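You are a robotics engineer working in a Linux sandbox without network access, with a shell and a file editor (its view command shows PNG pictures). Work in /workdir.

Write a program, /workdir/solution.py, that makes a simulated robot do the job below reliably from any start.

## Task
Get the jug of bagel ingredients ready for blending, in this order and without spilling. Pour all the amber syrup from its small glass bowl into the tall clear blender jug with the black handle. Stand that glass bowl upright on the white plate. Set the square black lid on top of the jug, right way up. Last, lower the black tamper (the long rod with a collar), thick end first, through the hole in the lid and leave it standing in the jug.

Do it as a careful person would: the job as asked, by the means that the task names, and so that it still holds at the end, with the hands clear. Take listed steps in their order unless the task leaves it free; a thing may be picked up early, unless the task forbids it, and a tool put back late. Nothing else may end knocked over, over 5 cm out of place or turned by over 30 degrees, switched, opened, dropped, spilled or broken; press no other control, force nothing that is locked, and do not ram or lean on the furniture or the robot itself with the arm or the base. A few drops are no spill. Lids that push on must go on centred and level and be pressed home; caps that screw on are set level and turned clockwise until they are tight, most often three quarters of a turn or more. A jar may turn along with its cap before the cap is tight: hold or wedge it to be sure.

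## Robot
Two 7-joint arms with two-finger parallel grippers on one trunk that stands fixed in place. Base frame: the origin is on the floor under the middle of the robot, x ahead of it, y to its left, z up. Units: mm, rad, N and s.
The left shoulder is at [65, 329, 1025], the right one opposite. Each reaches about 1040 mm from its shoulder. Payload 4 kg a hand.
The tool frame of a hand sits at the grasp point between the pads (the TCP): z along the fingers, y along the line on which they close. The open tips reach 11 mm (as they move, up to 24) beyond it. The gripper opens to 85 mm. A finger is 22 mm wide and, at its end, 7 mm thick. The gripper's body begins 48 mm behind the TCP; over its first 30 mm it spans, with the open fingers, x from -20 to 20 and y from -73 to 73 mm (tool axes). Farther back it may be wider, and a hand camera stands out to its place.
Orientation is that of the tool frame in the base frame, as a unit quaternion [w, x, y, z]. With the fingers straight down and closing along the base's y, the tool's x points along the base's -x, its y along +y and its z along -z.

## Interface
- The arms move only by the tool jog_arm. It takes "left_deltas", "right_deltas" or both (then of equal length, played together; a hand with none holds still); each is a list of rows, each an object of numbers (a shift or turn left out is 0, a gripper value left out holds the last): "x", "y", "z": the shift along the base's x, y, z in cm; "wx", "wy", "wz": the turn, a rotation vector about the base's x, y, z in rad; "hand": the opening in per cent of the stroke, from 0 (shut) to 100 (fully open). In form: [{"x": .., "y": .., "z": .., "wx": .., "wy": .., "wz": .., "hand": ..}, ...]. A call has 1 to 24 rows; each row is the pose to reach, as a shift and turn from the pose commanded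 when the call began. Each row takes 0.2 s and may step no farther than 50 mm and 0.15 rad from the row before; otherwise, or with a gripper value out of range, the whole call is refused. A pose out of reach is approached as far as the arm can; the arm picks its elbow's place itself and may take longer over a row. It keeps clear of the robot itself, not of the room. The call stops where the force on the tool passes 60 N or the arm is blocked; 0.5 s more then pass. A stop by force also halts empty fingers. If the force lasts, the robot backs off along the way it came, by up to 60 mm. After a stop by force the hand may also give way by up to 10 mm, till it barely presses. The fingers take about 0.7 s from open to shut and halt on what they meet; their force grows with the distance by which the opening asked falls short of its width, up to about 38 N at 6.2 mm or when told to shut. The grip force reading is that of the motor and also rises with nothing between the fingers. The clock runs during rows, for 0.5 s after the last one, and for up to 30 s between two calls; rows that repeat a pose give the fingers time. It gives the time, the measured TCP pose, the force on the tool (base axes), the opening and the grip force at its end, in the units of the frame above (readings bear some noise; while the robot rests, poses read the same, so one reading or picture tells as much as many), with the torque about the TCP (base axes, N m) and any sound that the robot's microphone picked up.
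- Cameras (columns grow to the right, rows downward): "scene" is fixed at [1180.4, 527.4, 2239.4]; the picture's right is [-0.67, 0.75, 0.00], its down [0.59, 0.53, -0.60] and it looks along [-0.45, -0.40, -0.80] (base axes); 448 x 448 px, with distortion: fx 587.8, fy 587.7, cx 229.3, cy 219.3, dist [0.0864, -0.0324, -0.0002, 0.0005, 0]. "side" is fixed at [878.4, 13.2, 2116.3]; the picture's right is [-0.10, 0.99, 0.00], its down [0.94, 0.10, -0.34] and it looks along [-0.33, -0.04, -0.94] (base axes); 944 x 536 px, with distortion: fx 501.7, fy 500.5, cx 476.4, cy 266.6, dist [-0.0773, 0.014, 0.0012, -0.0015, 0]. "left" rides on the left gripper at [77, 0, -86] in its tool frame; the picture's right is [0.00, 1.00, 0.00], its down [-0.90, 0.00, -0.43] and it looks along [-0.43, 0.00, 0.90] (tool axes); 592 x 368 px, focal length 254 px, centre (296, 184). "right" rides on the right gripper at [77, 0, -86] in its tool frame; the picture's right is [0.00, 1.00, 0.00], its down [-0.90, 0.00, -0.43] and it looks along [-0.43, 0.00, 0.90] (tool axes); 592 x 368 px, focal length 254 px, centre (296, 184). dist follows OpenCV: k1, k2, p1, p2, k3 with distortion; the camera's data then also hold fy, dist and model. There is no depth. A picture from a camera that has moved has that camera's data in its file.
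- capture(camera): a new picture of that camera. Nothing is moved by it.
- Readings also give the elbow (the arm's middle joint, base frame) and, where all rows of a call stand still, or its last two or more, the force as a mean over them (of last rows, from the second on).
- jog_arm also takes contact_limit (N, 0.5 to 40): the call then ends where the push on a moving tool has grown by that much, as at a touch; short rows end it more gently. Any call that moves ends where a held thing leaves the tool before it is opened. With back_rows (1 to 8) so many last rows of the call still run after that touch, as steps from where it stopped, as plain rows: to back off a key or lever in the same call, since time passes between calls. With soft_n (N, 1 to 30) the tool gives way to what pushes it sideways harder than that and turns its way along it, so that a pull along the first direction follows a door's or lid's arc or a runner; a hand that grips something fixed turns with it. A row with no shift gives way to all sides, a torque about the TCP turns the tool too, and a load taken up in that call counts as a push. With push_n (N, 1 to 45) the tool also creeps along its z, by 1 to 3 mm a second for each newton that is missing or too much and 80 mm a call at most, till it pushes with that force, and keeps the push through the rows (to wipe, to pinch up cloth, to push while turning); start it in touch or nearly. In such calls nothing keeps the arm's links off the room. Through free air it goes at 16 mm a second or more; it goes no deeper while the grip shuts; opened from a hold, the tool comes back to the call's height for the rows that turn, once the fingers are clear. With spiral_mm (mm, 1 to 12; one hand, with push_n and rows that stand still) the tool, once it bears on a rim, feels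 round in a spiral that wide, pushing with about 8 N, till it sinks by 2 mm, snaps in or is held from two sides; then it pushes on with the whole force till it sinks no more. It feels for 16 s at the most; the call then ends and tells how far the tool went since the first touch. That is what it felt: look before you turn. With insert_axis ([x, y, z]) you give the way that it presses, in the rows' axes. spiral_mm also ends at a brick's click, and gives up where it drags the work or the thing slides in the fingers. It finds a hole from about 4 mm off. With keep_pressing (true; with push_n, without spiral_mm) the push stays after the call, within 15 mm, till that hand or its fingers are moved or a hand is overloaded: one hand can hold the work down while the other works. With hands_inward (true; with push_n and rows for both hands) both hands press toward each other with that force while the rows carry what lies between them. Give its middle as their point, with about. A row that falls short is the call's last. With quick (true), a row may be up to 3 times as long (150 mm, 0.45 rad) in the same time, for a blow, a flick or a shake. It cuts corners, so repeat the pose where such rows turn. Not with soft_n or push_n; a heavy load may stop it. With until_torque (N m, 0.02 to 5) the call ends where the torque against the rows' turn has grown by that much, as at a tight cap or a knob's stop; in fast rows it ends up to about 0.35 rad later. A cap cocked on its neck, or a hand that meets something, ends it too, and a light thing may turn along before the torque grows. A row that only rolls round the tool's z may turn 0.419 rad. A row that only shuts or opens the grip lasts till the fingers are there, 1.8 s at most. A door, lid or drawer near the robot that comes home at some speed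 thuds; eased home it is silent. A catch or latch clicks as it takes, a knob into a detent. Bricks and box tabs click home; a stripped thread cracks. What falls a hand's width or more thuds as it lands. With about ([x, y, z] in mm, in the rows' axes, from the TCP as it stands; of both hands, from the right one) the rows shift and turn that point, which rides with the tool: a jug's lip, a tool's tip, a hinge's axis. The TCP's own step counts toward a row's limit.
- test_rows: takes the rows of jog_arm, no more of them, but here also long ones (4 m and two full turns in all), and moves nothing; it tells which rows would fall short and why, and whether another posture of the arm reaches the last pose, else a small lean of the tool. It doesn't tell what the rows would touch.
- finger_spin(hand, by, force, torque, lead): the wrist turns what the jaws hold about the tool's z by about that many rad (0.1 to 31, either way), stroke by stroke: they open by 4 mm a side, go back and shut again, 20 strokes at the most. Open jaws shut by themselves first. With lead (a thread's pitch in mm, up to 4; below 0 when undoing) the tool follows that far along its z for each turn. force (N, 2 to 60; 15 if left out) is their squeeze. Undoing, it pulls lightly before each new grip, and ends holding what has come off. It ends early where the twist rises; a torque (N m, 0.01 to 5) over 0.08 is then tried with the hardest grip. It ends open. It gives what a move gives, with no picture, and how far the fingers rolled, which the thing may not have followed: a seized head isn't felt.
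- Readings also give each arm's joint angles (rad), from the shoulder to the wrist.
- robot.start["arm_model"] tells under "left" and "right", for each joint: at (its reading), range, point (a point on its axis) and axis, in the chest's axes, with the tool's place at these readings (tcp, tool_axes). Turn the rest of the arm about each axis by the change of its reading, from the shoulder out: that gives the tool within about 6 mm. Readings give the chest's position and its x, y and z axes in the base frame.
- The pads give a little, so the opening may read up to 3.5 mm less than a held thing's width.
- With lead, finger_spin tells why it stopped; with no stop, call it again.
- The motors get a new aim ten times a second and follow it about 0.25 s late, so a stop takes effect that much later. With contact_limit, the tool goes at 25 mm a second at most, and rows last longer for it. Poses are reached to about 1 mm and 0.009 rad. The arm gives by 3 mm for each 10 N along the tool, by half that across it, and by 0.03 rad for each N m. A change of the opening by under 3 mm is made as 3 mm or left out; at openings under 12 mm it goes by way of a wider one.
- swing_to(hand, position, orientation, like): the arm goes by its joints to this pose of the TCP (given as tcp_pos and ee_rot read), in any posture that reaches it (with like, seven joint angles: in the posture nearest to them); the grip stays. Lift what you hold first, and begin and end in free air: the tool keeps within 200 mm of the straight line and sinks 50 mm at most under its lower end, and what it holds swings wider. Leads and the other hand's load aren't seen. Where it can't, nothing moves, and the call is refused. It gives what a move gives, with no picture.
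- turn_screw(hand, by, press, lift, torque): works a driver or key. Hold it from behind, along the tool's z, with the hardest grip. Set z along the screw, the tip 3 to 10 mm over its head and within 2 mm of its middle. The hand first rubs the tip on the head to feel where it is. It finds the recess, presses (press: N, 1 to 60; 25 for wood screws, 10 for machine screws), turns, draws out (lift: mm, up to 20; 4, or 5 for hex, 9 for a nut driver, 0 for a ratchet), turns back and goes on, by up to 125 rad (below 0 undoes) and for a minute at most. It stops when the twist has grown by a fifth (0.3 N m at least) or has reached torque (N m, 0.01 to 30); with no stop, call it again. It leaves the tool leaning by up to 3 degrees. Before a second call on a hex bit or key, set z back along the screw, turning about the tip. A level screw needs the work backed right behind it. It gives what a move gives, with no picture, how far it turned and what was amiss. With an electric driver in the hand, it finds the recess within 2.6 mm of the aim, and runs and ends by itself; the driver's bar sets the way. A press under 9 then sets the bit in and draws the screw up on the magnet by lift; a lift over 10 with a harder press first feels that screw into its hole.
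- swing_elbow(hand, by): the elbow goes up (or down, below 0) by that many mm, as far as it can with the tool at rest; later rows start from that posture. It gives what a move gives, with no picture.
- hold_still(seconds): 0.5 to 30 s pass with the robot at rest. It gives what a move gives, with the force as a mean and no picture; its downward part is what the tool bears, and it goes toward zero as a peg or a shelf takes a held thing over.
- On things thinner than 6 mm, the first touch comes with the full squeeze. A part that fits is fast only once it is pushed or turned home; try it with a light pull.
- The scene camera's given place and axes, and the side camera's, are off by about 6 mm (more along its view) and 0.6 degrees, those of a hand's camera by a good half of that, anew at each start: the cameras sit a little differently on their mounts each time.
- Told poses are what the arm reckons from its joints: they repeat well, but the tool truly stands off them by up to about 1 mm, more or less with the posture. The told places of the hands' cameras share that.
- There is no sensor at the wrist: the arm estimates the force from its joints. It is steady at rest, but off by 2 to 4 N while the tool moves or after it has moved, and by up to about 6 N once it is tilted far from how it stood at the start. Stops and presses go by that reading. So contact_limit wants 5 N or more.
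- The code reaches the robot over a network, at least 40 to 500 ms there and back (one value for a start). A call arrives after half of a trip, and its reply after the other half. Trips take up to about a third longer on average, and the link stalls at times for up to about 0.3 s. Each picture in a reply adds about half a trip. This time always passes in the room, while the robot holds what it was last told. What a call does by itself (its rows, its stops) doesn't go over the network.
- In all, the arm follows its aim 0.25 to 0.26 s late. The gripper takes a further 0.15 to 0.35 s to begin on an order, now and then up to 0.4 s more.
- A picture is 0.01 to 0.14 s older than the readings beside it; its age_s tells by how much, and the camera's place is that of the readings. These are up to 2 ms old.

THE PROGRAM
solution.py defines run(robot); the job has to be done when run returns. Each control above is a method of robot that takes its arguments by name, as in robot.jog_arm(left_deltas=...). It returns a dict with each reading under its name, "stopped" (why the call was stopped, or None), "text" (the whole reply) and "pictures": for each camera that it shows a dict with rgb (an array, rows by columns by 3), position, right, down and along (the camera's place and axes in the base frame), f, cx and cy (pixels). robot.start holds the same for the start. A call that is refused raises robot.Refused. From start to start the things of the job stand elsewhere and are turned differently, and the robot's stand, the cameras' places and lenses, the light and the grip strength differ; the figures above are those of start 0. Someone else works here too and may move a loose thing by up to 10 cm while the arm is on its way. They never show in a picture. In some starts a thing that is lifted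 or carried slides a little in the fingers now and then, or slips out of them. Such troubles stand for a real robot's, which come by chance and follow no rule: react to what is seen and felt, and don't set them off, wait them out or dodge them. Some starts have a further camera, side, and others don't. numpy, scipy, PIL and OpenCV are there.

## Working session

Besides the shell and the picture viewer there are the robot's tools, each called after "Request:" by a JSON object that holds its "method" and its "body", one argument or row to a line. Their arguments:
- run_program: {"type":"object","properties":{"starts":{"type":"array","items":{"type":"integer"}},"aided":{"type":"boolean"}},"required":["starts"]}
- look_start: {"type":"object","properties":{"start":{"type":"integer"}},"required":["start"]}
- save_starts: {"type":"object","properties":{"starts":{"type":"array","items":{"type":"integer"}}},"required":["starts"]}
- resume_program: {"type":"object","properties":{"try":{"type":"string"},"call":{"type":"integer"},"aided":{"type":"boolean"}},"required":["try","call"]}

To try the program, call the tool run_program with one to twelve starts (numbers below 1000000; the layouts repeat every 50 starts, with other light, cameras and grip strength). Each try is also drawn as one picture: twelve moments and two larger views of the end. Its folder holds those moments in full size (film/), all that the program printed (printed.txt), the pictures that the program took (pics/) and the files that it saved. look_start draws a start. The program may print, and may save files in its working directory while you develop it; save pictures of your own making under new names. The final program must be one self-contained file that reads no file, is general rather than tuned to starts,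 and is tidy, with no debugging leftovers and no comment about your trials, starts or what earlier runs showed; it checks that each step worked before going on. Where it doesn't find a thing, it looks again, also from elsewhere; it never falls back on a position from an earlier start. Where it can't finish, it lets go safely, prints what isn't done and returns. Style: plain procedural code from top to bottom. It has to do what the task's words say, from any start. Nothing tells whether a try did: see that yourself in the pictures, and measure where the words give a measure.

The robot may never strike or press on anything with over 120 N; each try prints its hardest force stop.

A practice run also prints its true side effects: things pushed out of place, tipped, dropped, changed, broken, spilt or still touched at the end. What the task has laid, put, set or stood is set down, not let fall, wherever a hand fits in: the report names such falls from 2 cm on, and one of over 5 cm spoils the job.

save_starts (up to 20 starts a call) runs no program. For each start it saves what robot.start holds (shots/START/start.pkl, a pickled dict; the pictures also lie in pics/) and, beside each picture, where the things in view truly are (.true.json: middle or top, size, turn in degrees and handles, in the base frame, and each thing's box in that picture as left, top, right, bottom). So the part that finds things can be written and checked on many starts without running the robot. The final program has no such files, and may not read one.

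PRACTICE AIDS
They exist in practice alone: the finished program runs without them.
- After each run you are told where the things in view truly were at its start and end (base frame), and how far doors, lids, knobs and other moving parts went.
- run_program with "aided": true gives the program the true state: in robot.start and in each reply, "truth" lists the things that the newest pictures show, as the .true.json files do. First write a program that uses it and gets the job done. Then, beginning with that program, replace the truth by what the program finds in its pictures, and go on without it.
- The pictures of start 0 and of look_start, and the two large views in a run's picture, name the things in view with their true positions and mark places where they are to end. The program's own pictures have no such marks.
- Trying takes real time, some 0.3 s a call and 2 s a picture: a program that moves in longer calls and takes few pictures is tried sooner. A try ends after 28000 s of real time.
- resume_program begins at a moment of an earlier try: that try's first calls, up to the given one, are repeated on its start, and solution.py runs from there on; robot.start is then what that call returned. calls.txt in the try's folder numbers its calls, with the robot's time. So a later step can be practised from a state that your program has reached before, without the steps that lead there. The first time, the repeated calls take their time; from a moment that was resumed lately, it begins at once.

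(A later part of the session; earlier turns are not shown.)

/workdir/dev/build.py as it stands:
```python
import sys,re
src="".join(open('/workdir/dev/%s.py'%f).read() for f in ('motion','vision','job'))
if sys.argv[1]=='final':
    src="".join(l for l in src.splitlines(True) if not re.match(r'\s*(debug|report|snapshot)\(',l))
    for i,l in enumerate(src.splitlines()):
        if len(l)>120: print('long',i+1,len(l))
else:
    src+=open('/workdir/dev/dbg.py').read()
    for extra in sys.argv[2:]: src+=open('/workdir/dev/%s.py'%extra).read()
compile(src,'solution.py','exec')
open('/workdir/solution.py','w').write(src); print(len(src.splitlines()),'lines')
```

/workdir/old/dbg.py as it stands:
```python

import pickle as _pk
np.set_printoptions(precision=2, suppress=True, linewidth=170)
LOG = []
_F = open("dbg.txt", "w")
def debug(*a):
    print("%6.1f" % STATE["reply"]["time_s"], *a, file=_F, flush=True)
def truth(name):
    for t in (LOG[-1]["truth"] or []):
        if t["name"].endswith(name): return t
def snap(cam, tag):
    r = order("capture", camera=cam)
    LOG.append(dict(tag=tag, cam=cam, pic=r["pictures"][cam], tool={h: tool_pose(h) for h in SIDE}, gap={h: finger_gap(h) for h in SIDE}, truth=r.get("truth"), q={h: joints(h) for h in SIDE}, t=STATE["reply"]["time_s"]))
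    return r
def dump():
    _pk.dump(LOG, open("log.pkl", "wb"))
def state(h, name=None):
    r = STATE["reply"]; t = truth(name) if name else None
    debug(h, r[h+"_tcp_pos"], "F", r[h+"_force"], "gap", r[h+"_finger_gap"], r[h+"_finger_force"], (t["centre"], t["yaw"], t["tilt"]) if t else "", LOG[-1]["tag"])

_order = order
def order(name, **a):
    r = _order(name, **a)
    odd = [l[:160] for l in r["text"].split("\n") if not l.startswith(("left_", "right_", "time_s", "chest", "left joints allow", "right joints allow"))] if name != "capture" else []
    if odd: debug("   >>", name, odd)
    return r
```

```bash
cd /workdir; cat dev/vision.py
```

```text
# ---------------------------------------------------------------- pictures

def project(view, points):
    local = (np.asarray(points, float) - view["pose"][:3, 3]) @ view["pose"][:3, :3]
    return (local[..., :2] / np.maximum(local[..., 2:], 5)) * view["K"].diagonal()[:2] + view["K"][:2, 2]


def onto_level(view, pixels, z):
    """Where the rays through pixels meet the level plane at height z."""
    rays = np.c_[pixels, np.ones(len(pixels))] @ (view["pose"][:3, :3] @ inverse(view["K"])).T
    return view["pose"][:3, 3] + rays * (z - view["pose"][2, 3]) / rays[:, 2:]


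def sample(image, pixels):
    maps = np.clip(pixels, -50, 5000).astype(np.float32).reshape(-1, pixels.shape[-2], 2)
    values = cv2.remap(image, maps, None, cv2.INTER_LINEAR)
    return values.reshape(pixels.shape[:-1] + image.shape[2:])


def cover(view, points, grow):
    """Marks the pixels of a convex body, and some around them, as not free."""
    ahead = (points - view["pose"][:3, 3]) @ view["pose"][:3, 2] > 15
    if ahead.sum() >= 3:
        hull = cv2.convexHull(np.rint(project(view, points[ahead])).astype(np.int32))
        cv2.fillConvexPoly(view["free"], hull, 0)
        cv2.polylines(view["free"], [hull], True, 0, 2 * grow)


def gripper_bodies(gap):
    """Convex bodies, in the tool frame, that cover the fingers and the palm."""
    tip = 24.5 - 13.5 * (gap / 85) ** 2.4
    bodies = [np.r_[block((-22, 22), (-45, 45), (-48,)), block((-36, 36), (-45, 45), (-100,))]]
    for side in (1, -1):
        inner = side * gap / 2
        root = block((-15, 15), (inner, inner + side * 24), (tip - 40,))
        bodies.append(np.r_[block((-11, 11), (inner, inner + side * 8), (tip,)), root])
        bodies.append(np.r_[root, block((-20, 20), (side * 8, side * 70), (-70,)),
                            block((-15, 15), (side * (64 + gap / 8),), (-45,))])
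    return bodies


def hide_robot(view):
    """Marks the parts of a view that the robot covers."""
    for hand in SIDE:
        for body in gripper_bodies(finger_gap(hand)):
            cover(view, apply(tool_pose(hand), body), 3)
        if hand != view["camera"]:
            centres, radii = arm_balls(hand, joints(hand)[None])
            for centre, radius in list(zip(centres[0], radii))[:-5]:
                cover(view, ball(centre, radius), 2)


def hide_others(view, name, pose=None):
    """A copy of a view that leaves out where other things cover a thing or blend with it."""
    if name == "bowl" == HELD.get("name"):
        return view
    view = dict(view, free=view["free"].copy())
    eye = view["pose"][:2, 3]
    for other, place in WORLD.items():
        place = held_pose() if other == HELD.get("name") else place
        if other != name and SHAPES[other]["look"] == "dark":
            for body in SHAPES[other]["bodies"]:
                cover(view, apply(place, body), 2)
        if other == "jug" != name and (pose is None or pose[2, 3] < COUNTER + 150
                                       and np.linalg.norm(place[:2, 3] - eye) < np.linalg.norm(pose[:2, 3] - eye)):
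            cover(view, apply(place, JUG_GLASS), 1)
        if other == "bowl" != name and other == HELD.get("name"):
            cover(view, apply(place, BOWL_GLASS), 2)
    return view


def add_colours(view):
    """Adds maps of how dark, white, amber and greenish each pixel is, as compared with the worktop."""
    x, y = np.meshgrid(np.arange(540, 900, 20), np.arange(-500, 500, 20))
    pixels = project(view, np.stack([x, y, np.full_like(x, COUNTER)], axis=-1))
    smooth = cv2.medianBlur(view["rgb"], 3).astype(np.float32)
    blurred = cv2.blur(smooth, (7, 7))
    lit = view["free"] & (blurred.mean(axis=2) >= 0.6 * np.percentile(view["grey"], 75))
    colours = sample(blurred, pixels)[sample(lit, pixels) > 0]
    tint = np.maximum(np.median(colours if len(colours) > 30 else blurred[lit > 0], axis=0), 60)
    red, green, blue = np.moveaxis(smooth / tint, 2, 0)
    grey, hue = (red + green + blue) / 3, (green - blue) / np.maximum(red - blue, 0.05)
    view["shade"] = tint.mean()
    view["dark"] = np.clip((0.72 - grey) / 0.2, 0, 1)
    view["white"] = np.clip((np.minimum(red, blue) - 1.1) / 0.15, 0, 1)
    view["amber"] = np.clip((red - blue - 0.25) / 0.3, 0, 1) * np.clip(2 - np.abs(hue - 0.61) / 0.08, 0, 1)
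    view["tinge"] = (green - red) / np.maximum(grey, 0.5)
    view["greenish"] = np.clip(cv2.blur(view["tinge"], (5, 5)) / 0.04 - 0.4, 0, 1)


def remounted(view, error):
    return dict(view, pose=view["pose"] @ shift(error[:3]) @ turn(error[3:]))


def make_view(camera, picture):
    """A picture without distortion, with its camera's pose, its colour maps and its free parts."""
    rgb = np.ascontiguousarray(picture["rgb"])
    K = np.array([[picture["f"], 0, picture["cx"]], [0, picture.get("fy", picture["f"]), picture["cy"]], [0, 0, 1]])
    if "dist" in picture:
        rgb = cv2.undistort(rgb, K, np.array(picture["dist"], float))
    pose = shift(picture["position"])
    pose[:3, :3] = Rotation.from_matrix(np.array([picture[k] for k in ("right", "down", "along")]).T).as_matrix()
    view = {"camera": camera, "rgb": rgb, "K": K, "pose": pose, "free": rgb.any(axis=2).astype(np.uint8),
            "grey": cv2.GaussianBlur(rgb.astype(np.float32).mean(axis=2), (0, 0), 0.6)}
    view = remounted(view, STATE["mount"].get(camera, np.zeros(6)))
    hide_robot(view)
    add_colours(view)
    return view


def look(camera):
    return make_view(camera, order("capture", camera=camera)["pictures"][camera])


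# ---------------------------------------------------------------- hand camera calibration

def worktop_matches(first, second):
    """Pixel pairs of two views that show the same spots of the speckled worktop."""
    cell, half, reach = 1.5, 12, 14
    x, y = np.meshgrid(np.arange(380, 1000, cell), np.arange(-800, 800, cell), indexing="ij")
    grid = np.stack([x, y, np.full_like(x, COUNTER)], axis=-1)
    tops, seen = [], np.ones(x.shape, np.uint8)
    for view in (first, second):
        pixels = project(view, grid)
        tops.append(sample(view["grey"], pixels))
        seen &= sample(view["free"], pixels) & (np.linalg.norm(grid - view["pose"][:3, 3], axis=-1) < 600)
    seen = cv2.erode(seen, np.ones((37, 37), np.uint8), borderValue=0)
    pairs, wide = [], half + reach
    for i, j in wide + 14 * np.argwhere(seen[wide:-wide:14, wide:-wide:14]):
        patch = tops[0][i - half:i + half + 1, j - half:j + half + 1]
        score = cv2.matchTemplate(tops[1][i - wide:i + wide + 1, j - wide:j + wide + 1], patch, cv2.TM_CCOEFF_NORMED)
        r, c = np.unravel_index(score.argmax(), score.shape)
        if score[r, c] < 0.6 or min(r, c) == 0 or max(r, c) == 2 * reach:
            continue
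        down, across = score[r - 1:r + 2, c], score[r, c - 1:c + 2]
        sharp = np.array([2 * s[1] - s[0] - s[2] for s in (down, across)])
        if sharp.min() > 0.04:
            moved = np.array([r, c]) - reach + np.array([s[2] - s[0] for s in (down, across)]) / (2 * sharp)
            pairs.append(np.r_[project(first, grid[i, j]), project(second, grid[i, j] + cell * np.r_[moved, 0])])
    return np.array(pairs).reshape(-1, 4)


def fit_mount(views):
    """The error of a hand camera's mount that makes its views of the worktop agree."""
    def corrected(mount):
        return [remounted(view, mount) for view in views]

    def misfit(mount):
        now = corrected(mount)
        gaps = np.concatenate([onto_level(now[i], pairs[:, :2], COUNTER) - onto_level(now[j], pairs[:, 2:], COUNTER)
                               for i, j, pairs in matches])
        return np.r_[gaps[:, :2].ravel(), mount[:3] / 8, mount[3:] / 0.004]

    mount = np.zeros(6)
    for _ in range(2):
        now = corrected(mount)
        matches = [(i, j, worktop_matches(now[i], now[j])) for i in range(len(now)) for j in range(i)]
        result = least_squares(misfit, mount, loss="cauchy", f_scale=0.6, x_scale=[1] * 3 + [0.003] * 3)
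        mount = result.x
    return mount, np.count_nonzero(np.abs(result.fun) < 0.8) // 2


# ---------------------------------------------------------------- fitting outlines

def outline(view, pose, shape, screens):
    """Points of a shape that lie on its outline, unless behind a screen, and their outward normals in the view."""
    hulls, points, normals, owner = [], [], [], []
    for k, body in enumerate(shape["bodies"] + screens):
        pixels = project(view, apply(pose, body))
        corners = cv2.convexHull(pixels.astype(np.float32), returnPoints=False)[:, 0]
        if len(corners) < 3:
            continue
        corners = np.r_[corners, corners[0]]
        edges = np.diff(pixels[corners], axis=0)
        outward = unit(np.c_[edges[:, 1], -edges[:, 0]])
        hulls.append((k, outward, (outward * pixels[corners[:-1]]).sum(axis=1)))
        if k < len(shape["bodies"]):
            gone = np.r_[0, np.cumsum(np.linalg.norm(edges, axis=1))]
            spots = np.arange(1, gone[-1], max(2.5, gone[-1] / 160))
            points.append(np.stack([np.interp(spots, gone, body[corners, i]) for i in range(3)], axis=1))
            normals.append(outward[np.searchsorted(gone, spots) - 1])
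            owner.append(np.full(len(spots), k))
    if not points:
        return np.zeros((0, 3)), np.zeros((0, 2))
    points, normals, owner = (np.concatenate(a) for a in (points, normals, owner))
    pixels, eye = project(view, apply(pose, points)), apply(inverse(pose), view["pose"][:3, 3])
    keep = points[:, 2] > shape.get("sunk", -1)
    if "glare" in shape and unit(eye - shape["glare"] * Z)[2] < 0.55:
        keep &= points[:, 2] < shape["glare"]
    for k, outward, offsets in hulls:
        out_beside, out_within = (((pixels + s * normals) @ outward.T - offsets).max(axis=1) > 0 for s in (1.5, -5))
        if k < len(shape["bodies"]):
            keep &= out_beside | (owner == k)
        else:
            keep &= out_beside & out_within | (points[:, :2] @ unit(eye[:2]) > 76)
    return points[keep], normals[keep]


def rim_line(view, pose, shape):
    """Points of a shape's round rim and their outward normals in the view."""
    pixels = project(view, apply(pose, shape["rim"]))
    along = unit(np.roll(pixels, -1, axis=0) - np.roll(pixels, 1, axis=0) + 1e-9)
    normals = np.c_[along[:, 1], -along[:, 0]]
    normals *= np.sign((normals * (pixels - pixels.mean(axis=0))).sum())
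    return shape["rim"], normals


def edge_offsets(view, pixels, normals, reach, kind, scale):
    """How far along its normal each pixel is from the edge sought; NaN where there is none."""
    pad = 12
    steps = np.arange(-reach - pad, reach + pad + 1)
    spots = pixels[:, None] + steps[:, None] * normals[:, None]
    along = (normals @ [[0, 1], [-1, 0]])[:, None]
    image, norm = (view["tinge"], 1) if kind == "greenish" else (view["grey"], view["shade"])
    shades = np.mean([sample(image, spots + s * along) for s in (-1.5, 0, 1.5)], axis=0) / norm

    def over(first, last, how=np.mean):
        return how([shades[:, pad + k:pad + k + 2 * reach + 1] for k in range(first, last + 1)], axis=0)

    if kind == "dark":
        inner, outer = over(-4, -1), over(1, 3)
        broad = np.minimum(outer - inner, 0.45) - 1.5 * np.maximum(np.maximum(inner, over(-7, -4)) - 0.55, 0)
        sharp, least = over(1, 1) - over(-1, -1), 0.12
    elif kind == "white":
        broad = over(-4, -1) - over(1, 3) - 2 * np.abs(over(-7, -5) - over(-4, -2))
        sharp, least = over(-1, -1) - over(1, 1), 0.06
    elif kind == "greenish":
        broad = over(-5, -1) - over(1, 5)
        sharp, least = broad, 0.012
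    else:
        core, near, far = np.clip(np.rint(scale * np.array([1.1, 2.1, 3.2])), [0, 2, 3], pad).astype(int)
        flanks = np.maximum(over(-far, -near, np.min), over(near, far, np.min))
        broad = (over(-core, core) + over(-core, core, np.min)) / 2 - flanks
        sharp, least = over(-core, core) - over(-far, -near) / 2 - over(near, far) / 2, 0.015
    rows = np.arange(len(pixels))
    best = (broad - least / 3 * np.abs(steps[pad:-pad]) / reach).argmax(axis=1)
    close = np.clip(best[:, None] + np.arange(-2, 3), 0, 2 * reach)
    weights = np.maximum(sharp[rows[:, None], close], 0) ** 3 + 1e-12
    return np.where(broad[rows, best] > least, (weights * close).sum(axis=1) / weights.sum(axis=1) - reach, np.nan)


def measure(view, pose, shape, reach):
    """Outline points of a shape, their normals, the offsets to the edges seen (else NaN) and their noise in pixels."""
    if "rim" in shape:
        points, normals = rim_line(view, pose, shape)
    else:
        points, normals = outline(view, pose, shape, shape.get("glass", []))
    ahead = (apply(pose, points) - view["pose"][:3, 3]) @ view["pose"][:3, 2]
    pixels = project(view, apply(pose, points))
    keep = (ahead > 20) & (sample(view["free"], pixels + 1.5 * normals) > 0) if len(points) else ahead > 20
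    if not keep.any():
        return points[keep], normals[keep], np.zeros(0), np.zeros(0)
    scales = view["K"][0, 0] / ahead[keep]
    scale = np.median(scales)
    steps = int(np.clip(round(reach * scale), 3, 50))
    offsets = edge_offsets(view, pixels[keep], normals[keep], steps, "rim" if "rim" in shape else shape["look"], scale)
    return points[keep], normals[keep], offsets, np.hypot(0.55, shape.get("vague", 0.4) * scales)


def fit_pose(views, start, shape, frame, spread, reach):
    """Moves a shape onto its edges in the views, by about spread (mm and rad) along and about the axes of a frame.

    Gives the pose and the share of the visible outline that then lies on an edge."""
    spread, change, within = np.array(spread, float), np.zeros(6), inverse(frame) @ start

    def posed(change):
        return frame @ shift(change[:3] * spread[:3]) @ turn(change[3:] * spread[3:]) @ within

    for span in np.maximum(reach * np.array([1, 1, 0.7, 0.5, 0.3, 0.2]), 2.5):
        slopes, misses, worths, pose = [], [], [], posed(change)
        for view in views:
            points, normals, offsets, noise = measure(view, pose, shape, span)
            seen = np.isfinite(offsets)
            pixels = project(view, apply(pose, points[seen]))
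            moved = [project(view, apply(posed(change + d), points[seen])) - pixels for d in 1e-3 * np.eye(6)]
            slopes.append(((np.array(moved) * normals[seen]).sum(axis=-1) / noise[seen]).T / 1e-3)
            misses.append((offsets / noise)[seen])
            worths.append(np.full(seen.sum(), 30 / max(seen.sum(), 60)))
        slopes, misses, worths = (np.concatenate(a) for a in (slopes, misses, worths))
        if len(misses) < 12:
            return start, 0.0
        step = np.zeros(6)
        for _ in range(8):
            left = misses - slopes @ step
            weighted = slopes.T * worths / (max(1.5 * np.median(np.abs(left)), 1) ** 2 + left ** 2)
            step = np.linalg.solve(weighted @ slopes + np.eye(6), weighted @ misses - change)
        change = change + step
    pose = posed(change)
    hits = np.concatenate([np.abs(offsets) < 2.5 * noise
                           for _, _, offsets, noise in (measure(view, pose, shape, 2.5) for view in views)])
    return pose, hits.sum() / max(len(hits), 40)


# ---------------------------------------------------------------- searching the worktop

def search(views, shape, low, high, count=4):
    """The likeliest poses, with their scores, of a shape that rests between two corners (x, y)."""
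    cell, step = 150, 10
    offsets = block(*[np.arange(step / 2 - cell / 2, cell / 2, step)] * 2, [0])
    cells = block(*[np.arange(a + cell / 2, b + cell / 2, cell) for a, b in zip(low, high)], [COUNTER])
    size = np.abs(np.concatenate([apply(shape["rest"], body) for body in shape["bodies"]])).max(axis=0)
    found = []
    for centre in cells:
        space = centre + block(*[np.linspace(-1, 1, 15) * (cell / 2 + 30)] * 2, [min(size[2], 25)])
        seeing = [view for view in views if sample(view["free"], project(view, space)).any()]
        if not any(np.sum(sample(view[shape["look"]], project(view, space)) > 0.5) > 2 for view in seeing):
            continue
        for yaw in shape["yaws"]:
            pose = shift(centre) @ turn(yaw * Z) @ shape["rest"]
            total, weight = np.zeros((2, len(offsets)))
            for view in seeing:
                points, normals = outline(view, pose, shape, shape.get("filling", []))
                depth = (centre - view["pose"][:3, 3]) @ view["pose"][:3, 2]
                if len(points) < 5 or depth < 60:
                    continue
                pick = np.linspace(0, len(points) - 1, 48).astype(int)
                pixels = project(view, apply(pose, points[pick]) + offsets[:, None])
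                across = normals[pick] * max(2, 8 * view["K"][0, 0] / depth)
                free = sample(view["free"], pixels)
                inner, outer = (sample(view[shape["look"]], pixels + s * across) for s in (-1, 1))
                total += (free * inner * (1 - 0.8 * outer)).mean(axis=1)
                weight += free.mean(axis=1)
            score = total / (weight + 0.3)
            found.append((score.max(), shift(offsets[score.argmax()]) @ pose))
    best = []
    for score, pose in sorted(found, key=lambda entry: -entry[0]):
        if len(best) < count and all(np.abs(apply(pose, size) - apply(other, size)).max() > 45 for _, other in best):
            best.append((score, pose))
    return best
```

```bash
cd /workdir; python - <<'E'
from PIL import Image
import numpy as np
names=['052_left','053_left','055_left','063_left','067_left','068_right','071_left','073_left','076_left','079_left','082_left','083_right']
ims=[Image.open(f'runs/031_start127/pics/{n}.png').convert('RGB') for n in names]
W,H=ims[0].size
out=Image.new('RGB',(W*3,H*4))
for i,im in enumerate(ims): out.paste(im,((i%3)*W,(i//3)*H))
out.save('v/a.png')
E
```

```text
(no output)
```

View /workdir/v/a.png

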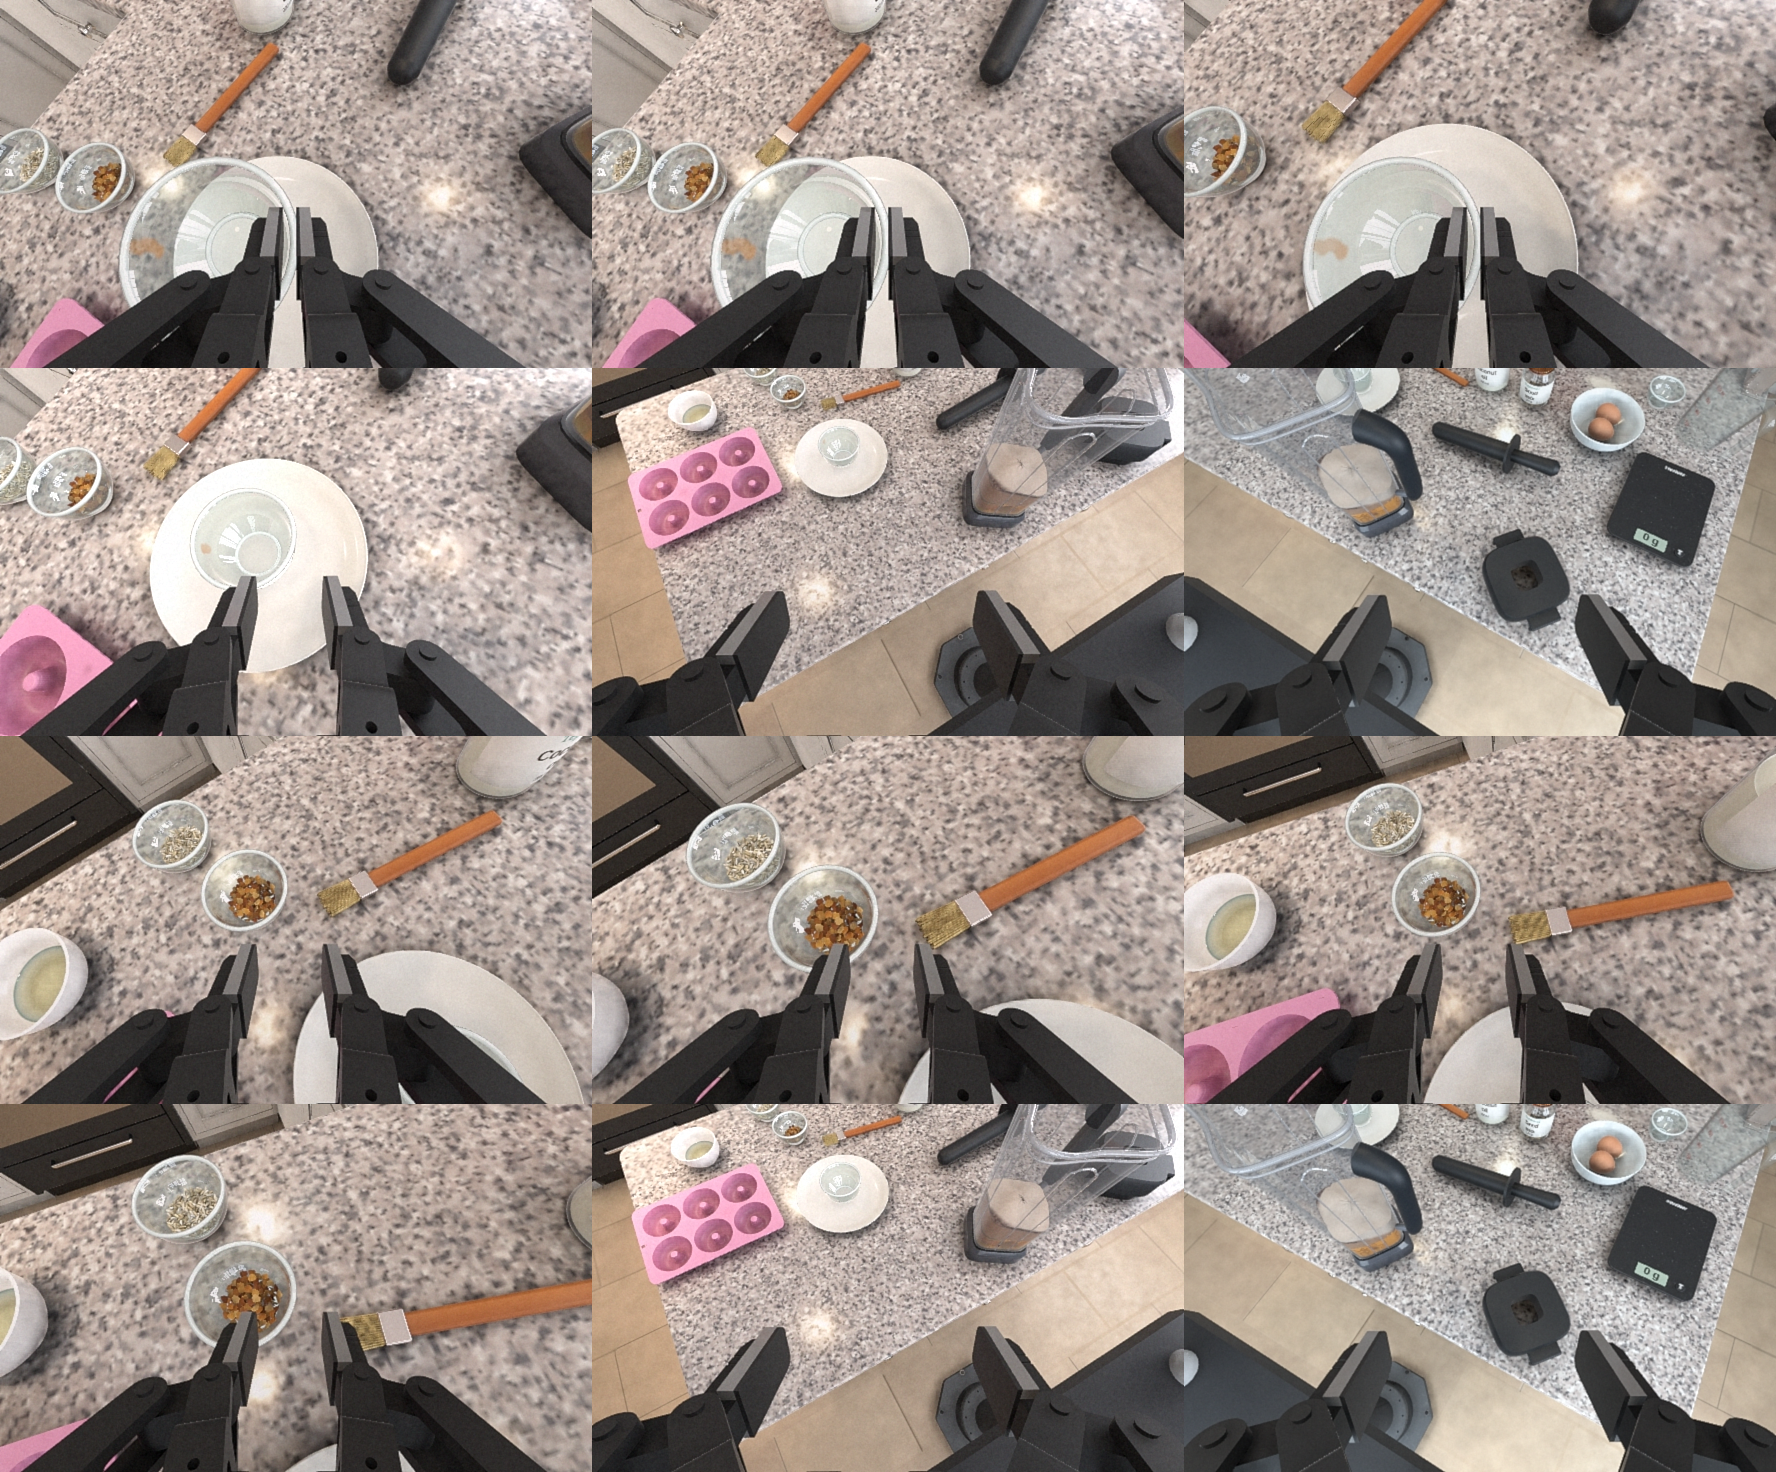

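```bash
cd /workdir; cat dev/dbg.py; cat dev/lab2.py; cat dev/rep.py; cat dev/d.sh; python dev/build.py dev
```

```text
import pickle as _pk, time as _tm, traceback as _tb
np.set_printoptions(precision=2, suppress=True, linewidth=200)
LOG, REPORTS, _TRUTH, _N = [], [], {}, [0]
_F = open("dbg.txt", "w")
_CENTRE = {"jug": [25, 0, 144.5], "lid": [0, 0, 32], "bowl": [0, 0, 25], "plate": [0, 0, 10], "tamper": [0, 0, 147.5]}
def debug(*a):
    a = [x[:18] if isinstance(x, str) and x.startswith("stopped in") else round(float(x), 2) if isinstance(x, float) else x for x in a]
    print("%6.1f #%d" % (STATE["reply"]["time_s"], _N[0]), *a, file=_F, flush=True)
def _state():
    return dict(reply={k: v for k, v in STATE["reply"].items() if k not in ("pictures", "text")}, mount=dict(STATE["mount"]), poured=STATE.get("poured"), world=dict(WORLD), held=dict(HELD))
def report(kind, name, pose, share, views):
    t = _TRUTH.get(name)
    c = apply(pose, _CENTRE[name])
    extra = ""
    if t and STATE["reply"]["time_s"] - t[0] < 8:
        t = t[1]
        extra = "e%s t%.0f/%s" % ((c - t["centre"]).round(1), np.degrees(tilt_of(pose)), t["tilt"])
        if name in ("jug", "lid"):
            extra += " y%.1f" % ((np.degrees(bearing(pose[:3, 0])) + 135 * (name == "jug") - t["yaw"] + 90) % 180 - 90)
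    debug(name, c.round(0), "%.2f" % share, [v.get("index") for v in views], extra)
    REPORTS.append(dict(kind=kind, name=name, pose=pose, share=share, views=[v.get("index") for v in views], n=_N[0], **_state()))
def snapshot(hand):
    look(hand)
_order, _make_view, _run = order, make_view, run
def order(name, **a):
    _N[0] += 1
    r = _order(name, **a)
    for t in r.get("truth") or []:
        k = t["name"].split()[-1]
        if "size" in t and t["name"] in ("glass syrup bowl", "blender jug", "side plate", "blender lid", "blender tamper"):
            old = _TRUTH.get(k)
            if old and k != HELD.get("name") and np.linalg.norm(np.array(old[1]["centre"]) - t["centre"]) > 4:
                debug("   TRUE MOVE", k, old[1]["centre"], t["centre"], t["yaw"], t["tilt"])
            _TRUTH[k] = (STATE["reply"]["time_s"], t)
    odd = [l[:200] for l in r["text"].split("\n") if not l.startswith(("left_", "right_", "time_s", "chest", "left joints allow", "right joints allow"))] if name != "capture" else []
    odd = [l[:22] + l[l.find(":"):][:45] if l.startswith("stopped in") else l for l in odd]
    if odd: debug("   >>", name, odd)
    return r
def make_view(camera, picture):
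    v = _make_view(camera, picture)
    v["index"] = len(LOG)
    LOG.append(dict(cam=camera, pic=picture, n=_N[0], truth={k: t[1] for k, t in _TRUTH.items()}, **_state()))
    return v
def run(robot):
    t = _tm.process_time()
    try:
        _run(robot)
    except Exception:
        print(_tb.format_exc())
    debug("end, cpu %.0f" % (_tm.process_time() - t))
    _pk.dump(dict(log=LOG, reports=REPORTS, arm=STATE["arm"]), open("log.pkl", "wb"))
import sys,pickle,glob,os,json,time
sys.path.insert(0,'/workdir')
from mont import mont
VERB=False
def debug(*a):
    if VERB: print(*a)
def report(*a): pass
def snapshot(*a): pass
for f in ('motion','vision','job'): exec(open('/workdir/dev/%s.py'%f).read())
np.set_printoptions(precision=2,suppress=True,linewidth=170)
CENTRE={"jug":[25,0,144.5],"lid":[0,0,32],"bowl":[0,0,25],"plate":[0,0,10],"tamper":[0,0,147.5]}
def rundir(run,start=None): return sorted(glob.glob('/workdir/runs/%03d_start%s'%(run,'*' if start is None else start)))[0]
def load(run,start=None):
    D=pickle.load(open((run if isinstance(run,str) else rundir(run,start))+'/log.pkl','rb')); STATE['arm']=D['arm']; return D
def restore(e):
    STATE['poured']=e.get('poured',False); STATE['reply']=e['reply']; STATE['mount']=e['mount']; WORLD.clear(); WORLD.update(e['world']); HELD.clear(); HELD.update(e['held'])
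def getview(D,i):
    e=D['log'][i]; STATE['arm']=D['arm']; restore(e)
    STATE['mount']=D['log'][-1]['mount']
    v=make_view(e['cam'],e['pic']); v['truth']=e['truth']; v['index']=i; return v
def overlay(view,pose,shape,sc=2,crop=True,reach=2.5,pad=20):
    im=view['rgb'][...,::-1].copy(); im[view['free']==0]=im[view['free']==0]*0.7+np.array([60,0,0])
    im=cv2.resize(im,None,fx=sc,fy=sc,interpolation=cv2.INTER_CUBIC)
    P,N,off,noise=measure(view,pose,shape,reach); px=project(view,apply(pose,P))
    for p,o,s in zip(px,off,noise):
        cv2.circle(im,tuple(np.rint((p+.5)*sc-.5).astype(int)),1,(0,255,0) if abs(o)<2.5*s else (0,0,255),-1)
    if not len(px): return cv2.resize(im,None,fx=crop/im.shape[1],fy=crop/im.shape[1],interpolation=cv2.INTER_AREA)
    if crop and len(px):
        lo=np.maximum((px.min(0)-pad)*sc,0).astype(int); hi=((px.max(0)+pad)*sc).astype(int); im=im[lo[1]:hi[1],lo[0]:hi[0]]
        f=crop/max(im.shape[:2]) if crop is not True else 1
        im=cv2.resize(im,None,fx=f,fy=f,interpolation=cv2.INTER_AREA)
    return im
def showrep(D,r,crop=400,sc=3):
    out=[]
    V=[getview(D,i) for i in r['views']]; restore(r)
    for v in V:
        im=overlay(hide_others(v,r['name'],r['pose']),r['pose'],shape_of(r['name'],r['pose']),sc,crop)
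        cv2.putText(im,'%d %s %.2f'%(v['index'],r['name'],r['share']),(3,14),0,.5,(0,0,255),1); out.append(im)
    return out
def terr(name,pose,t):
    e=apply(pose,CENTRE[name])-t['centre']; y=(np.degrees(bearing(pose[:3,0]))+135*(name=='jug')-t['yaw']+90)%180-90 if name in('jug','lid') else 0
    return e,np.degrees(tilt_of(pose)),t['tilt'],y
# rep.py cols crop run/start/name:view,name:view ... 
exec(open('/workdir/dev/lab2.py').read())
crop=int(sys.argv[2]); ims=[]
for a in sys.argv[3:]:
  run,start,ks=a.split('/'); D=load(int(run),start)
  for k in ks.split(','):
    n,i=k.split(':'); i=int(i)
    if n=='raw':
        im=D['log'][i]['pic']['rgb'][...,::-1]; f=crop/max(im.shape); ims.append(cv2.resize(im,None,fx=f,fy=f,interpolation=cv2.INTER_AREA)); continue
    r=[r for r in D['reports'] if r['name']==n and i in r['views']][-1]
    ims.append(showrep(D,r,crop)[r['views'].index(i)])
mont(ims,'/workdir/v/a.png',int(sys.argv[1]))
# d.sh run start [from-pattern] [n lines]
f=$(ls -d /workdir/runs/$(printf %03d $1)_start$2)/dbg.txt
sed -n "/${3:-pouring}/,\$p" $f | grep -v candidate | sed 's/  */ /g; s/\[ /[/g; s/ \]/]/g' | cut -c1-150 | head -${4:-200}
1443 lines
```

Request:
{"method": "run_program", "body": {
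  "starts": [127,130]
}}

```text
start 127: the program ran to its end; ended at 257 s after 111 calls; force stops 0; side effects: none; picture: runs/032_start127/film.png
truly, at the start (base frame, mm): glass syrup bowl middle [542.0, 367.0, 935.0], turned 63.0 degrees; blender jug middle [544.0, -33.0, 1055.0], turned 57.0 degrees; side plate middle [780.0, 220.0, 920.0], turned -90.0 degrees; blender lid middle [534.0, -336.0, 942.0], turned -131.0 degrees; blender tamper middle [755.0, -157.0, 944.0], turned -142.0 degrees
truly, at the end (base frame, mm): glass syrup bowl middle [781.0, 218.0, 941.0], turned 55.0 degrees; blender jug middle [544.0, -33.0, 1055.0], turned 57.0 degrees; side plate middle [780.0, 220.0, 920.0], turned -90.0 degrees; blender lid middle [538.0, -5.0, 1212.0], turned -124.0 degrees; blender tamper middle [539.0, -7.0, 1202.0], turned -32.0 degrees
truly, parts that move: kitchen scale tare button slides from 0 (shut) to 2 (open) mm: -0 at the start, -0 to -0 on the way, -0 at the end
Done.

start 130: the program ran to its end; ended at 291 s after 114 calls; force stops 0; side effects: none; picture: runs/032_start130/film.png
truly, at the start (base frame, mm): glass syrup bowl middle [549.0, 104.0, 935.0], turned -148.0 degrees; blender jug middle [561.0, -126.0, 1055.0], turned 70.0 degrees; side plate middle [780.0, 120.0, 920.0], turned -90.0 degrees; blender lid middle [560.0, -345.0, 942.0], turned -4.0 degrees; blender tamper middle [755.0, -257.0, 944.0], turned -142.0 degrees
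truly, at the end (base frame, mm): glass syrup bowl middle [780.0, 117.0, 941.0], turned -131.0 degrees; blender jug middle [561.0, -124.0, 1055.0], turned 71.0 degrees; side plate middle [780.0, 120.0, 920.0], turned -90.0 degrees; blender lid middle [551.0, -104.0, 1212.0], turned 70.0 degrees; blender tamper middle [550.0, -102.0, 1201.0], turned -24.0 degrees
truly, parts that move: kitchen scale tare button slides from 0 (shut) to 2 (open) mm: -0 at the start, -0 to -0 on the way, -0 at the end
Done.
```

```bash
cd /workdir; bash dev/d.sh 32 127 "standing" 60; echo; bash dev/d.sh 32 130 "setting the lid" 60; cat runs/031_start130/calls.txt | sed -n 50,170p | awk '{printf "%s:%s:%s ", $1,$2,substr($4,1,4)}'
```

```text
 124.0 #39 == standing the bowl on the plate
 124.0 #39 travel left 0 3.2 17 32 [744.99 202.63 1068.69]
 126.2 #41 bowl [779. 218. 1042.] 0.88 [17] 
 126.2 #41 plate [779. 218. 920.] 1.00 [17] 
 128.7 #43 bowl [778. 219. 976.] 0.90 [18] 
 128.7 #43 plate [779. 218. 920.] 0.90 [18] 
 135.0 #46 >> jog_arm ['stopped in row 12 (lef: the force on the tool changed by as much as']
 136.3 #47 short left stopped in row 12 [5.28 -1.07 -5.65]
 136.3 #47 lowered -0.24 [-1.5, 2.6, -0.1]
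 140.7 #50 bowl [781. 217. 942.] 1.00 [19] 
 140.7 #50 == setting the lid on the jug
 140.7 #50 travel left 6 1.2 7 8 [493.98 245.35 1268.12]
 144.1 #51 travel right 2 11.0 6 12 [449.48 -367.74 1050.99]
 148.3 #53 lid [533. -336. 942.] 1.00 [20] 
 150.6 #55 lid [528. -330. 942.] 0.11 [21] 
 150.6 #55 lid [527. -260. 942.] 0.97 [21] 
 153.0 #56 travel right 5 9.0 6 12 [506.8 -346.95 1050.99]
 156.6 #58 lid [527. -261. 942.] 0.96 [22] 
 158.8 #60 lid [527. -261. 942.] 0.96 [23] 
 165.7 #63 gripped lid 28.5 19.6
 167.8 #65 lid [527. -258. 1001.] 0.98 [24] 
 167.8 #66 jug [544. -32. 1055.] 0.93 [25] 
 167.8 #66 travel right 1 6.0 2 4 [573.48 -36.27 1287.99]
 176.1 #70 lid [540. -9. 1259.] 0.95 [26, 27] 
 176.1 #70 jug [544. -32. 1055.] 0.95 [26, 27] 
 176.1 #70 off [-0.34 -2.02 42.69] [-0.66 0.19 0.97]
 179.3 #73 lid [538. -7. 1239.] 0.94 [28, 29] 
 179.3 #73 jug [544. -32. 1055.] 0.95 [28, 29] 
 179.3 #73 off [-0.28 1.62 23.05] [0.53 0.15 -0.26]
 185.0 #75 >> jog_arm ['stopped in row 15 (rig: the force on the tool changed by as much as']
 186.4 #76 short right stopped in row 15 [5.92 -1.08 -5.51]
 186.4 #76 lowered -0.07 [-2.0, 0.8, -0.2]
 190.9 #80 lid [537. -5. 1212.] 0.89 [30, 31] 
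 190.9 #80 lid seat [0.24 2.02 -3.93] [-1.76 1.39 -0.5]
 190.9 #80 == lowering the tamper through the lid
 190.9 #80 travel left 6 0.8 6 8 [492.29 261.99 1304.81]
 193.5 #81 travel right 2 3.2 3 8 [713.17 -246.16 1054.24]
 198.7 #83 tamper [754. -156. 944.] 0.96 [32] 
 200.9 #85 tamper [755. -155. 944.] 0.97 [33] 
 207.8 #88 gripped tamper 28.9 24.6
 210.0 #90 tamper [757. -157. 1000.] 0.98 [34] 
 212.2 #91 travel right 27 1.9 36 36 [639.32 -299.23 1383.76]
 220.0 #94 tamper [639. -299. 1308.] 0.75 [35] 
 220.0 #95 lid [537. -5. 1212.] 0.55 [36] 
 220.0 #95 travel right 0 1.8 5 5 [536.77 -3.89 1507.42]
 226.4 #98 tamper [537. -5. 1431.] 0.91 [37, 38] 
 226.4 #98 lid [537. -5. 1212.] 0.55 [37, 38] 
 226.4 #98 off [-1.8 -1.38 39.38] [-0.16 0.54 0.15]
 229.2 #101 tamper [537. -4. 1403.] 0.90 [39, 40] 
 229.2 #101 lid [537. -5. 1212.] 0.53 [39, 40] 
 229.2 #101 off [-0.62 0.29 11.78] [-0.12 0.01 -0.1]
 242.2 #104 >> jog_arm ['stopped in row 24 (rig: the force on the tool changed by as much as']
 243.6 #105 short right stopped in row 24 [9.44 -0.2 -2.55]
 243.6 #105 lowered 1.28 [-1.1, -2.5, -0.2]
 248.1 #109 tamper [540. -7. 1200.] 0.92 [41, 42] 
 248.1 #109 tamper seat [1.64 -0.84 -0.7] 2.54
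 248.1 #109 == drawing the hands well back
 248.1 #109 travel left 8 1.2 9 12 [440. 620. 1380.]
 252.6 #110 travel right 10 2.4 10 12 [440. -620. 1380.]
 257.1 #111 end, cpu 30

 167.0 #53 == setting the lid on the jug
 167.0 #53 travel left 6 1.2 8 8 [505.43 150.73 1268.12]
 170.6 #54 travel right 1 14.6 6 12 [498.82 -298.09 1057.99]
 176.9 #56 lid [561. -345. 942.] 1.00 [20] 
 179.4 #58 lid [561. -345. 942.] 0.93 [21] 
 186.9 #61 gripped lid 26.9 30.3
 189.1 #63 lid [562. -347. 1001.] 0.99 [22] 
 189.1 #64 jug [559. -124. 1055.] 0.68 [23] 
 189.1 #64 travel right 1 6.6 2 4 [507.09 -88.12 1284.9]
 197.8 #68 lid [549. -101. 1259.] 0.98 [24, 25] 
 197.8 #68 jug [559. -124. 1055.] 0.68 [24, 25] 
 197.8 #68 off [0.54 0.31 43.33] [0.36 -0.99 0.03]
 200.9 #71 lid [549. -102. 1238.] 0.84 [26, 27] 
 200.9 #71 jug [559. -124. 1055.] 0.68 [26, 27] 
 200.9 #71 off [-0.46 -0.75 22.3] [-0.39 -0.25 -0.63]
 206.9 #73 >> jog_arm ['stopped in row 12 (rig: the force on the tool changed by as much as']
 208.4 #74 short right stopped in row 12 [6.9 1.75 -10.8]
 208.4 #74 lowered 4.78 [2.4, -2.8, 0.9]
 210.3 #75 >> jog_arm ['stopped in row 5 (righ: the force on the tool changed by as much as']
 211.8 #76 short right stopped in row 5 ( [5.05 -0.64 -8.02]
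 211.8 #76 lowered 1.49 [2.4, -4.1, 0.8]
 216.5 #80 lid [551. -104. 1212.] 0.98 [28, 29] 
 216.5 #80 lid seat [0.18 -2.59 -3.55] [1.09 -2.94 0.59]
 216.5 #80 == lowering the tamper through the lid
 216.5 #80 travel left 6 0.3 7 8 [502.25 168.78 1304.81]
 219.5 #81 travel right 2 3.7 3 8 [716.24 -347.18 1054.24]
 225.1 #83 tamper [757. -255. 944.] 0.96 [30] 
 227.6 #85 tamper [756. -255. 944.] 0.93 [31] 
 234.8 #88 gripped tamper 28.8 30.2
 237.0 #90 tamper [759. -258. 998.] 0.96 [32] 
 239.5 #91 travel right 33 1.3 36 36 [639.84 -399.46 1383.78]
 247.6 #94 tamper [643. -403. 1307.] 0.75 [33] 
 247.6 #95 lid [551. -103. 1212.] 0.65 [34] 
 247.6 #95 travel right 1 2.0 5 5 [549.63 -102.78 1508.88]
 253.9 #98 tamper [548. -101. 1431.] 0.84 [35, 36] 
 253.9 #98 lid [551. -103. 1212.] 0.65 [35, 36] 
 253.9 #98 off [-7.01 4.86 39.18] [0.98 1.85 0.37]
 257.5 #101 tamper [550. -103. 1404.] 0.85 [37, 38] 
 257.5 #101 lid [551. -103. 1212.] 0.65 [37, 38] 
 257.5 #101 off [-1.55 -0.27 12.17] [-0.12 0.21 -0.18]
 272.8 #105 >> jog_arm ['stopped in row 12 (rig: the force on the tool changed by as much as']
 274.2 #106 short right stopped in row 12 [10.72 -0.02 -3.46]
 274.2 #106 lowered 2.77 [-2.0, -0.1, -0.8]
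 276.1 #107 >> jog_arm ['stopped in row 5 (righ: the force on the tool changed by as much as']
 277.5 #108 short right stopped in row 5 ( [9.9 -0.04 -3.42]
 277.5 #108 lowered 2.48 [-1.7, 0.1, 0.1]
 282.4 #112 tamper [550. -103. 1202.] 0.88 [39, 40] 
 282.4 #112 tamper seat [0.01 -1.06 1.07] 2.68
 282.4 #112 == drawing the hands well back
 282.4 #112 travel left 8 1.4 10 12 [440. 620. 1380.]
 287.3 #113 travel right 5 1.1 11 12 [340. -520. 1380.]
 290.9 #114 end, cpu 29
50:166.6:jog_ 51:169.0:jog_ 52:169.4:capt 53:172.7:jog_ 54:178.8:jog_ 55:179.2:capt 56:181.3:jog_ 57:181.7:capt 58:182.9:jog_ 59:186.2:jog_ 60:188.7:jog_ 61:190.9:jog_ 62:191.3:capt 63:191.8:capt 64:195.9:jog_ 65:199.6:jog_ 66:199.9:capt 67:200.5:capt 68:202.7:jog_ 69:203.0:capt 70:203.6:capt 71:205.3:jog_ 72:207.7:jog_ 73:209.2:hold 74:210.9:jog_ 75:212.4:hold 76:214.0:jog_ 77:214.4:capt 78:217.0:jog_ 79:217.3:capt 80:217.9:capt 81:220.1:jog_ 82:220.4:capt 83:221.0:capt 84:222.3:jog_ 85:225.4:jog_ 86:226.9:hold 87:228.8:jog_ 88:230.2:hold 89:231.9:jog_ 90:232.2:capt 91:235.0:jog_ 92:235.3:capt 93:235.9:capt 94:238.1:jog_ 95:238.4:capt 96:239.0:capt 97:240.4:jog_ 98:242.8:jog_ 99:244.3:hold 100:246.1:jog_ 101:247.6:hold 102:249.2:jog_ 103:249.6:capt 104:252.1:jog_ 105:252.4:capt 106:253.0:capt 107:255.1:jog_ 108:255.5:capt 109:256.0:capt 110:257.4:jog_ 111:259.8:jog_ 112:261.2:hold 113:263.0:jog_ 114:264.4:hold 115:266.1:jog_ 116:266.4:capt 117:269.1:jog_ 118:269.4:capt 119:270.0:capt 120:272.2:jog_ 121:272.6:capt 122:273.1:capt 123:274.6:jog_ 124:277.9:jog_ 125:279.3:hold 126:281.4:jog_ 127:282.8:hold 128:284.9:jog_ 129:287.3:jog_ 130:287.7:capt 131:288.2:capt 132:290.3:jog_ 133:296.1:jog_ 134:296.5:capt 135:298.5:jog_ 136:298.9:capt 137:300.2:jog_ 138:303.4:jog_ 139:305.9:jog_ 140:308.1:jog_ 141:308.5:capt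 142:310.6:jog_ 143:314.8:jog_ 144:318.5:jog_ 145:318.8:capt 146:319.6:capt 147:324.6:jog_ 148:324.9:capt 149:325.5:capt 150:327.8:jog_ 151:328.2:capt 152:328.7:capt 153:330.1:jog_ 154:335.8:jog_ 155:341.3:jog_ 156:342.8:hold 157:344.7:jog_ 158:346.2:hold 159:348.4:jog_ 160:350.9:jog_ 161:351.2:capt 162:351.8:capt 163:355.7:jog_ 164:359.1:jog_ 
```

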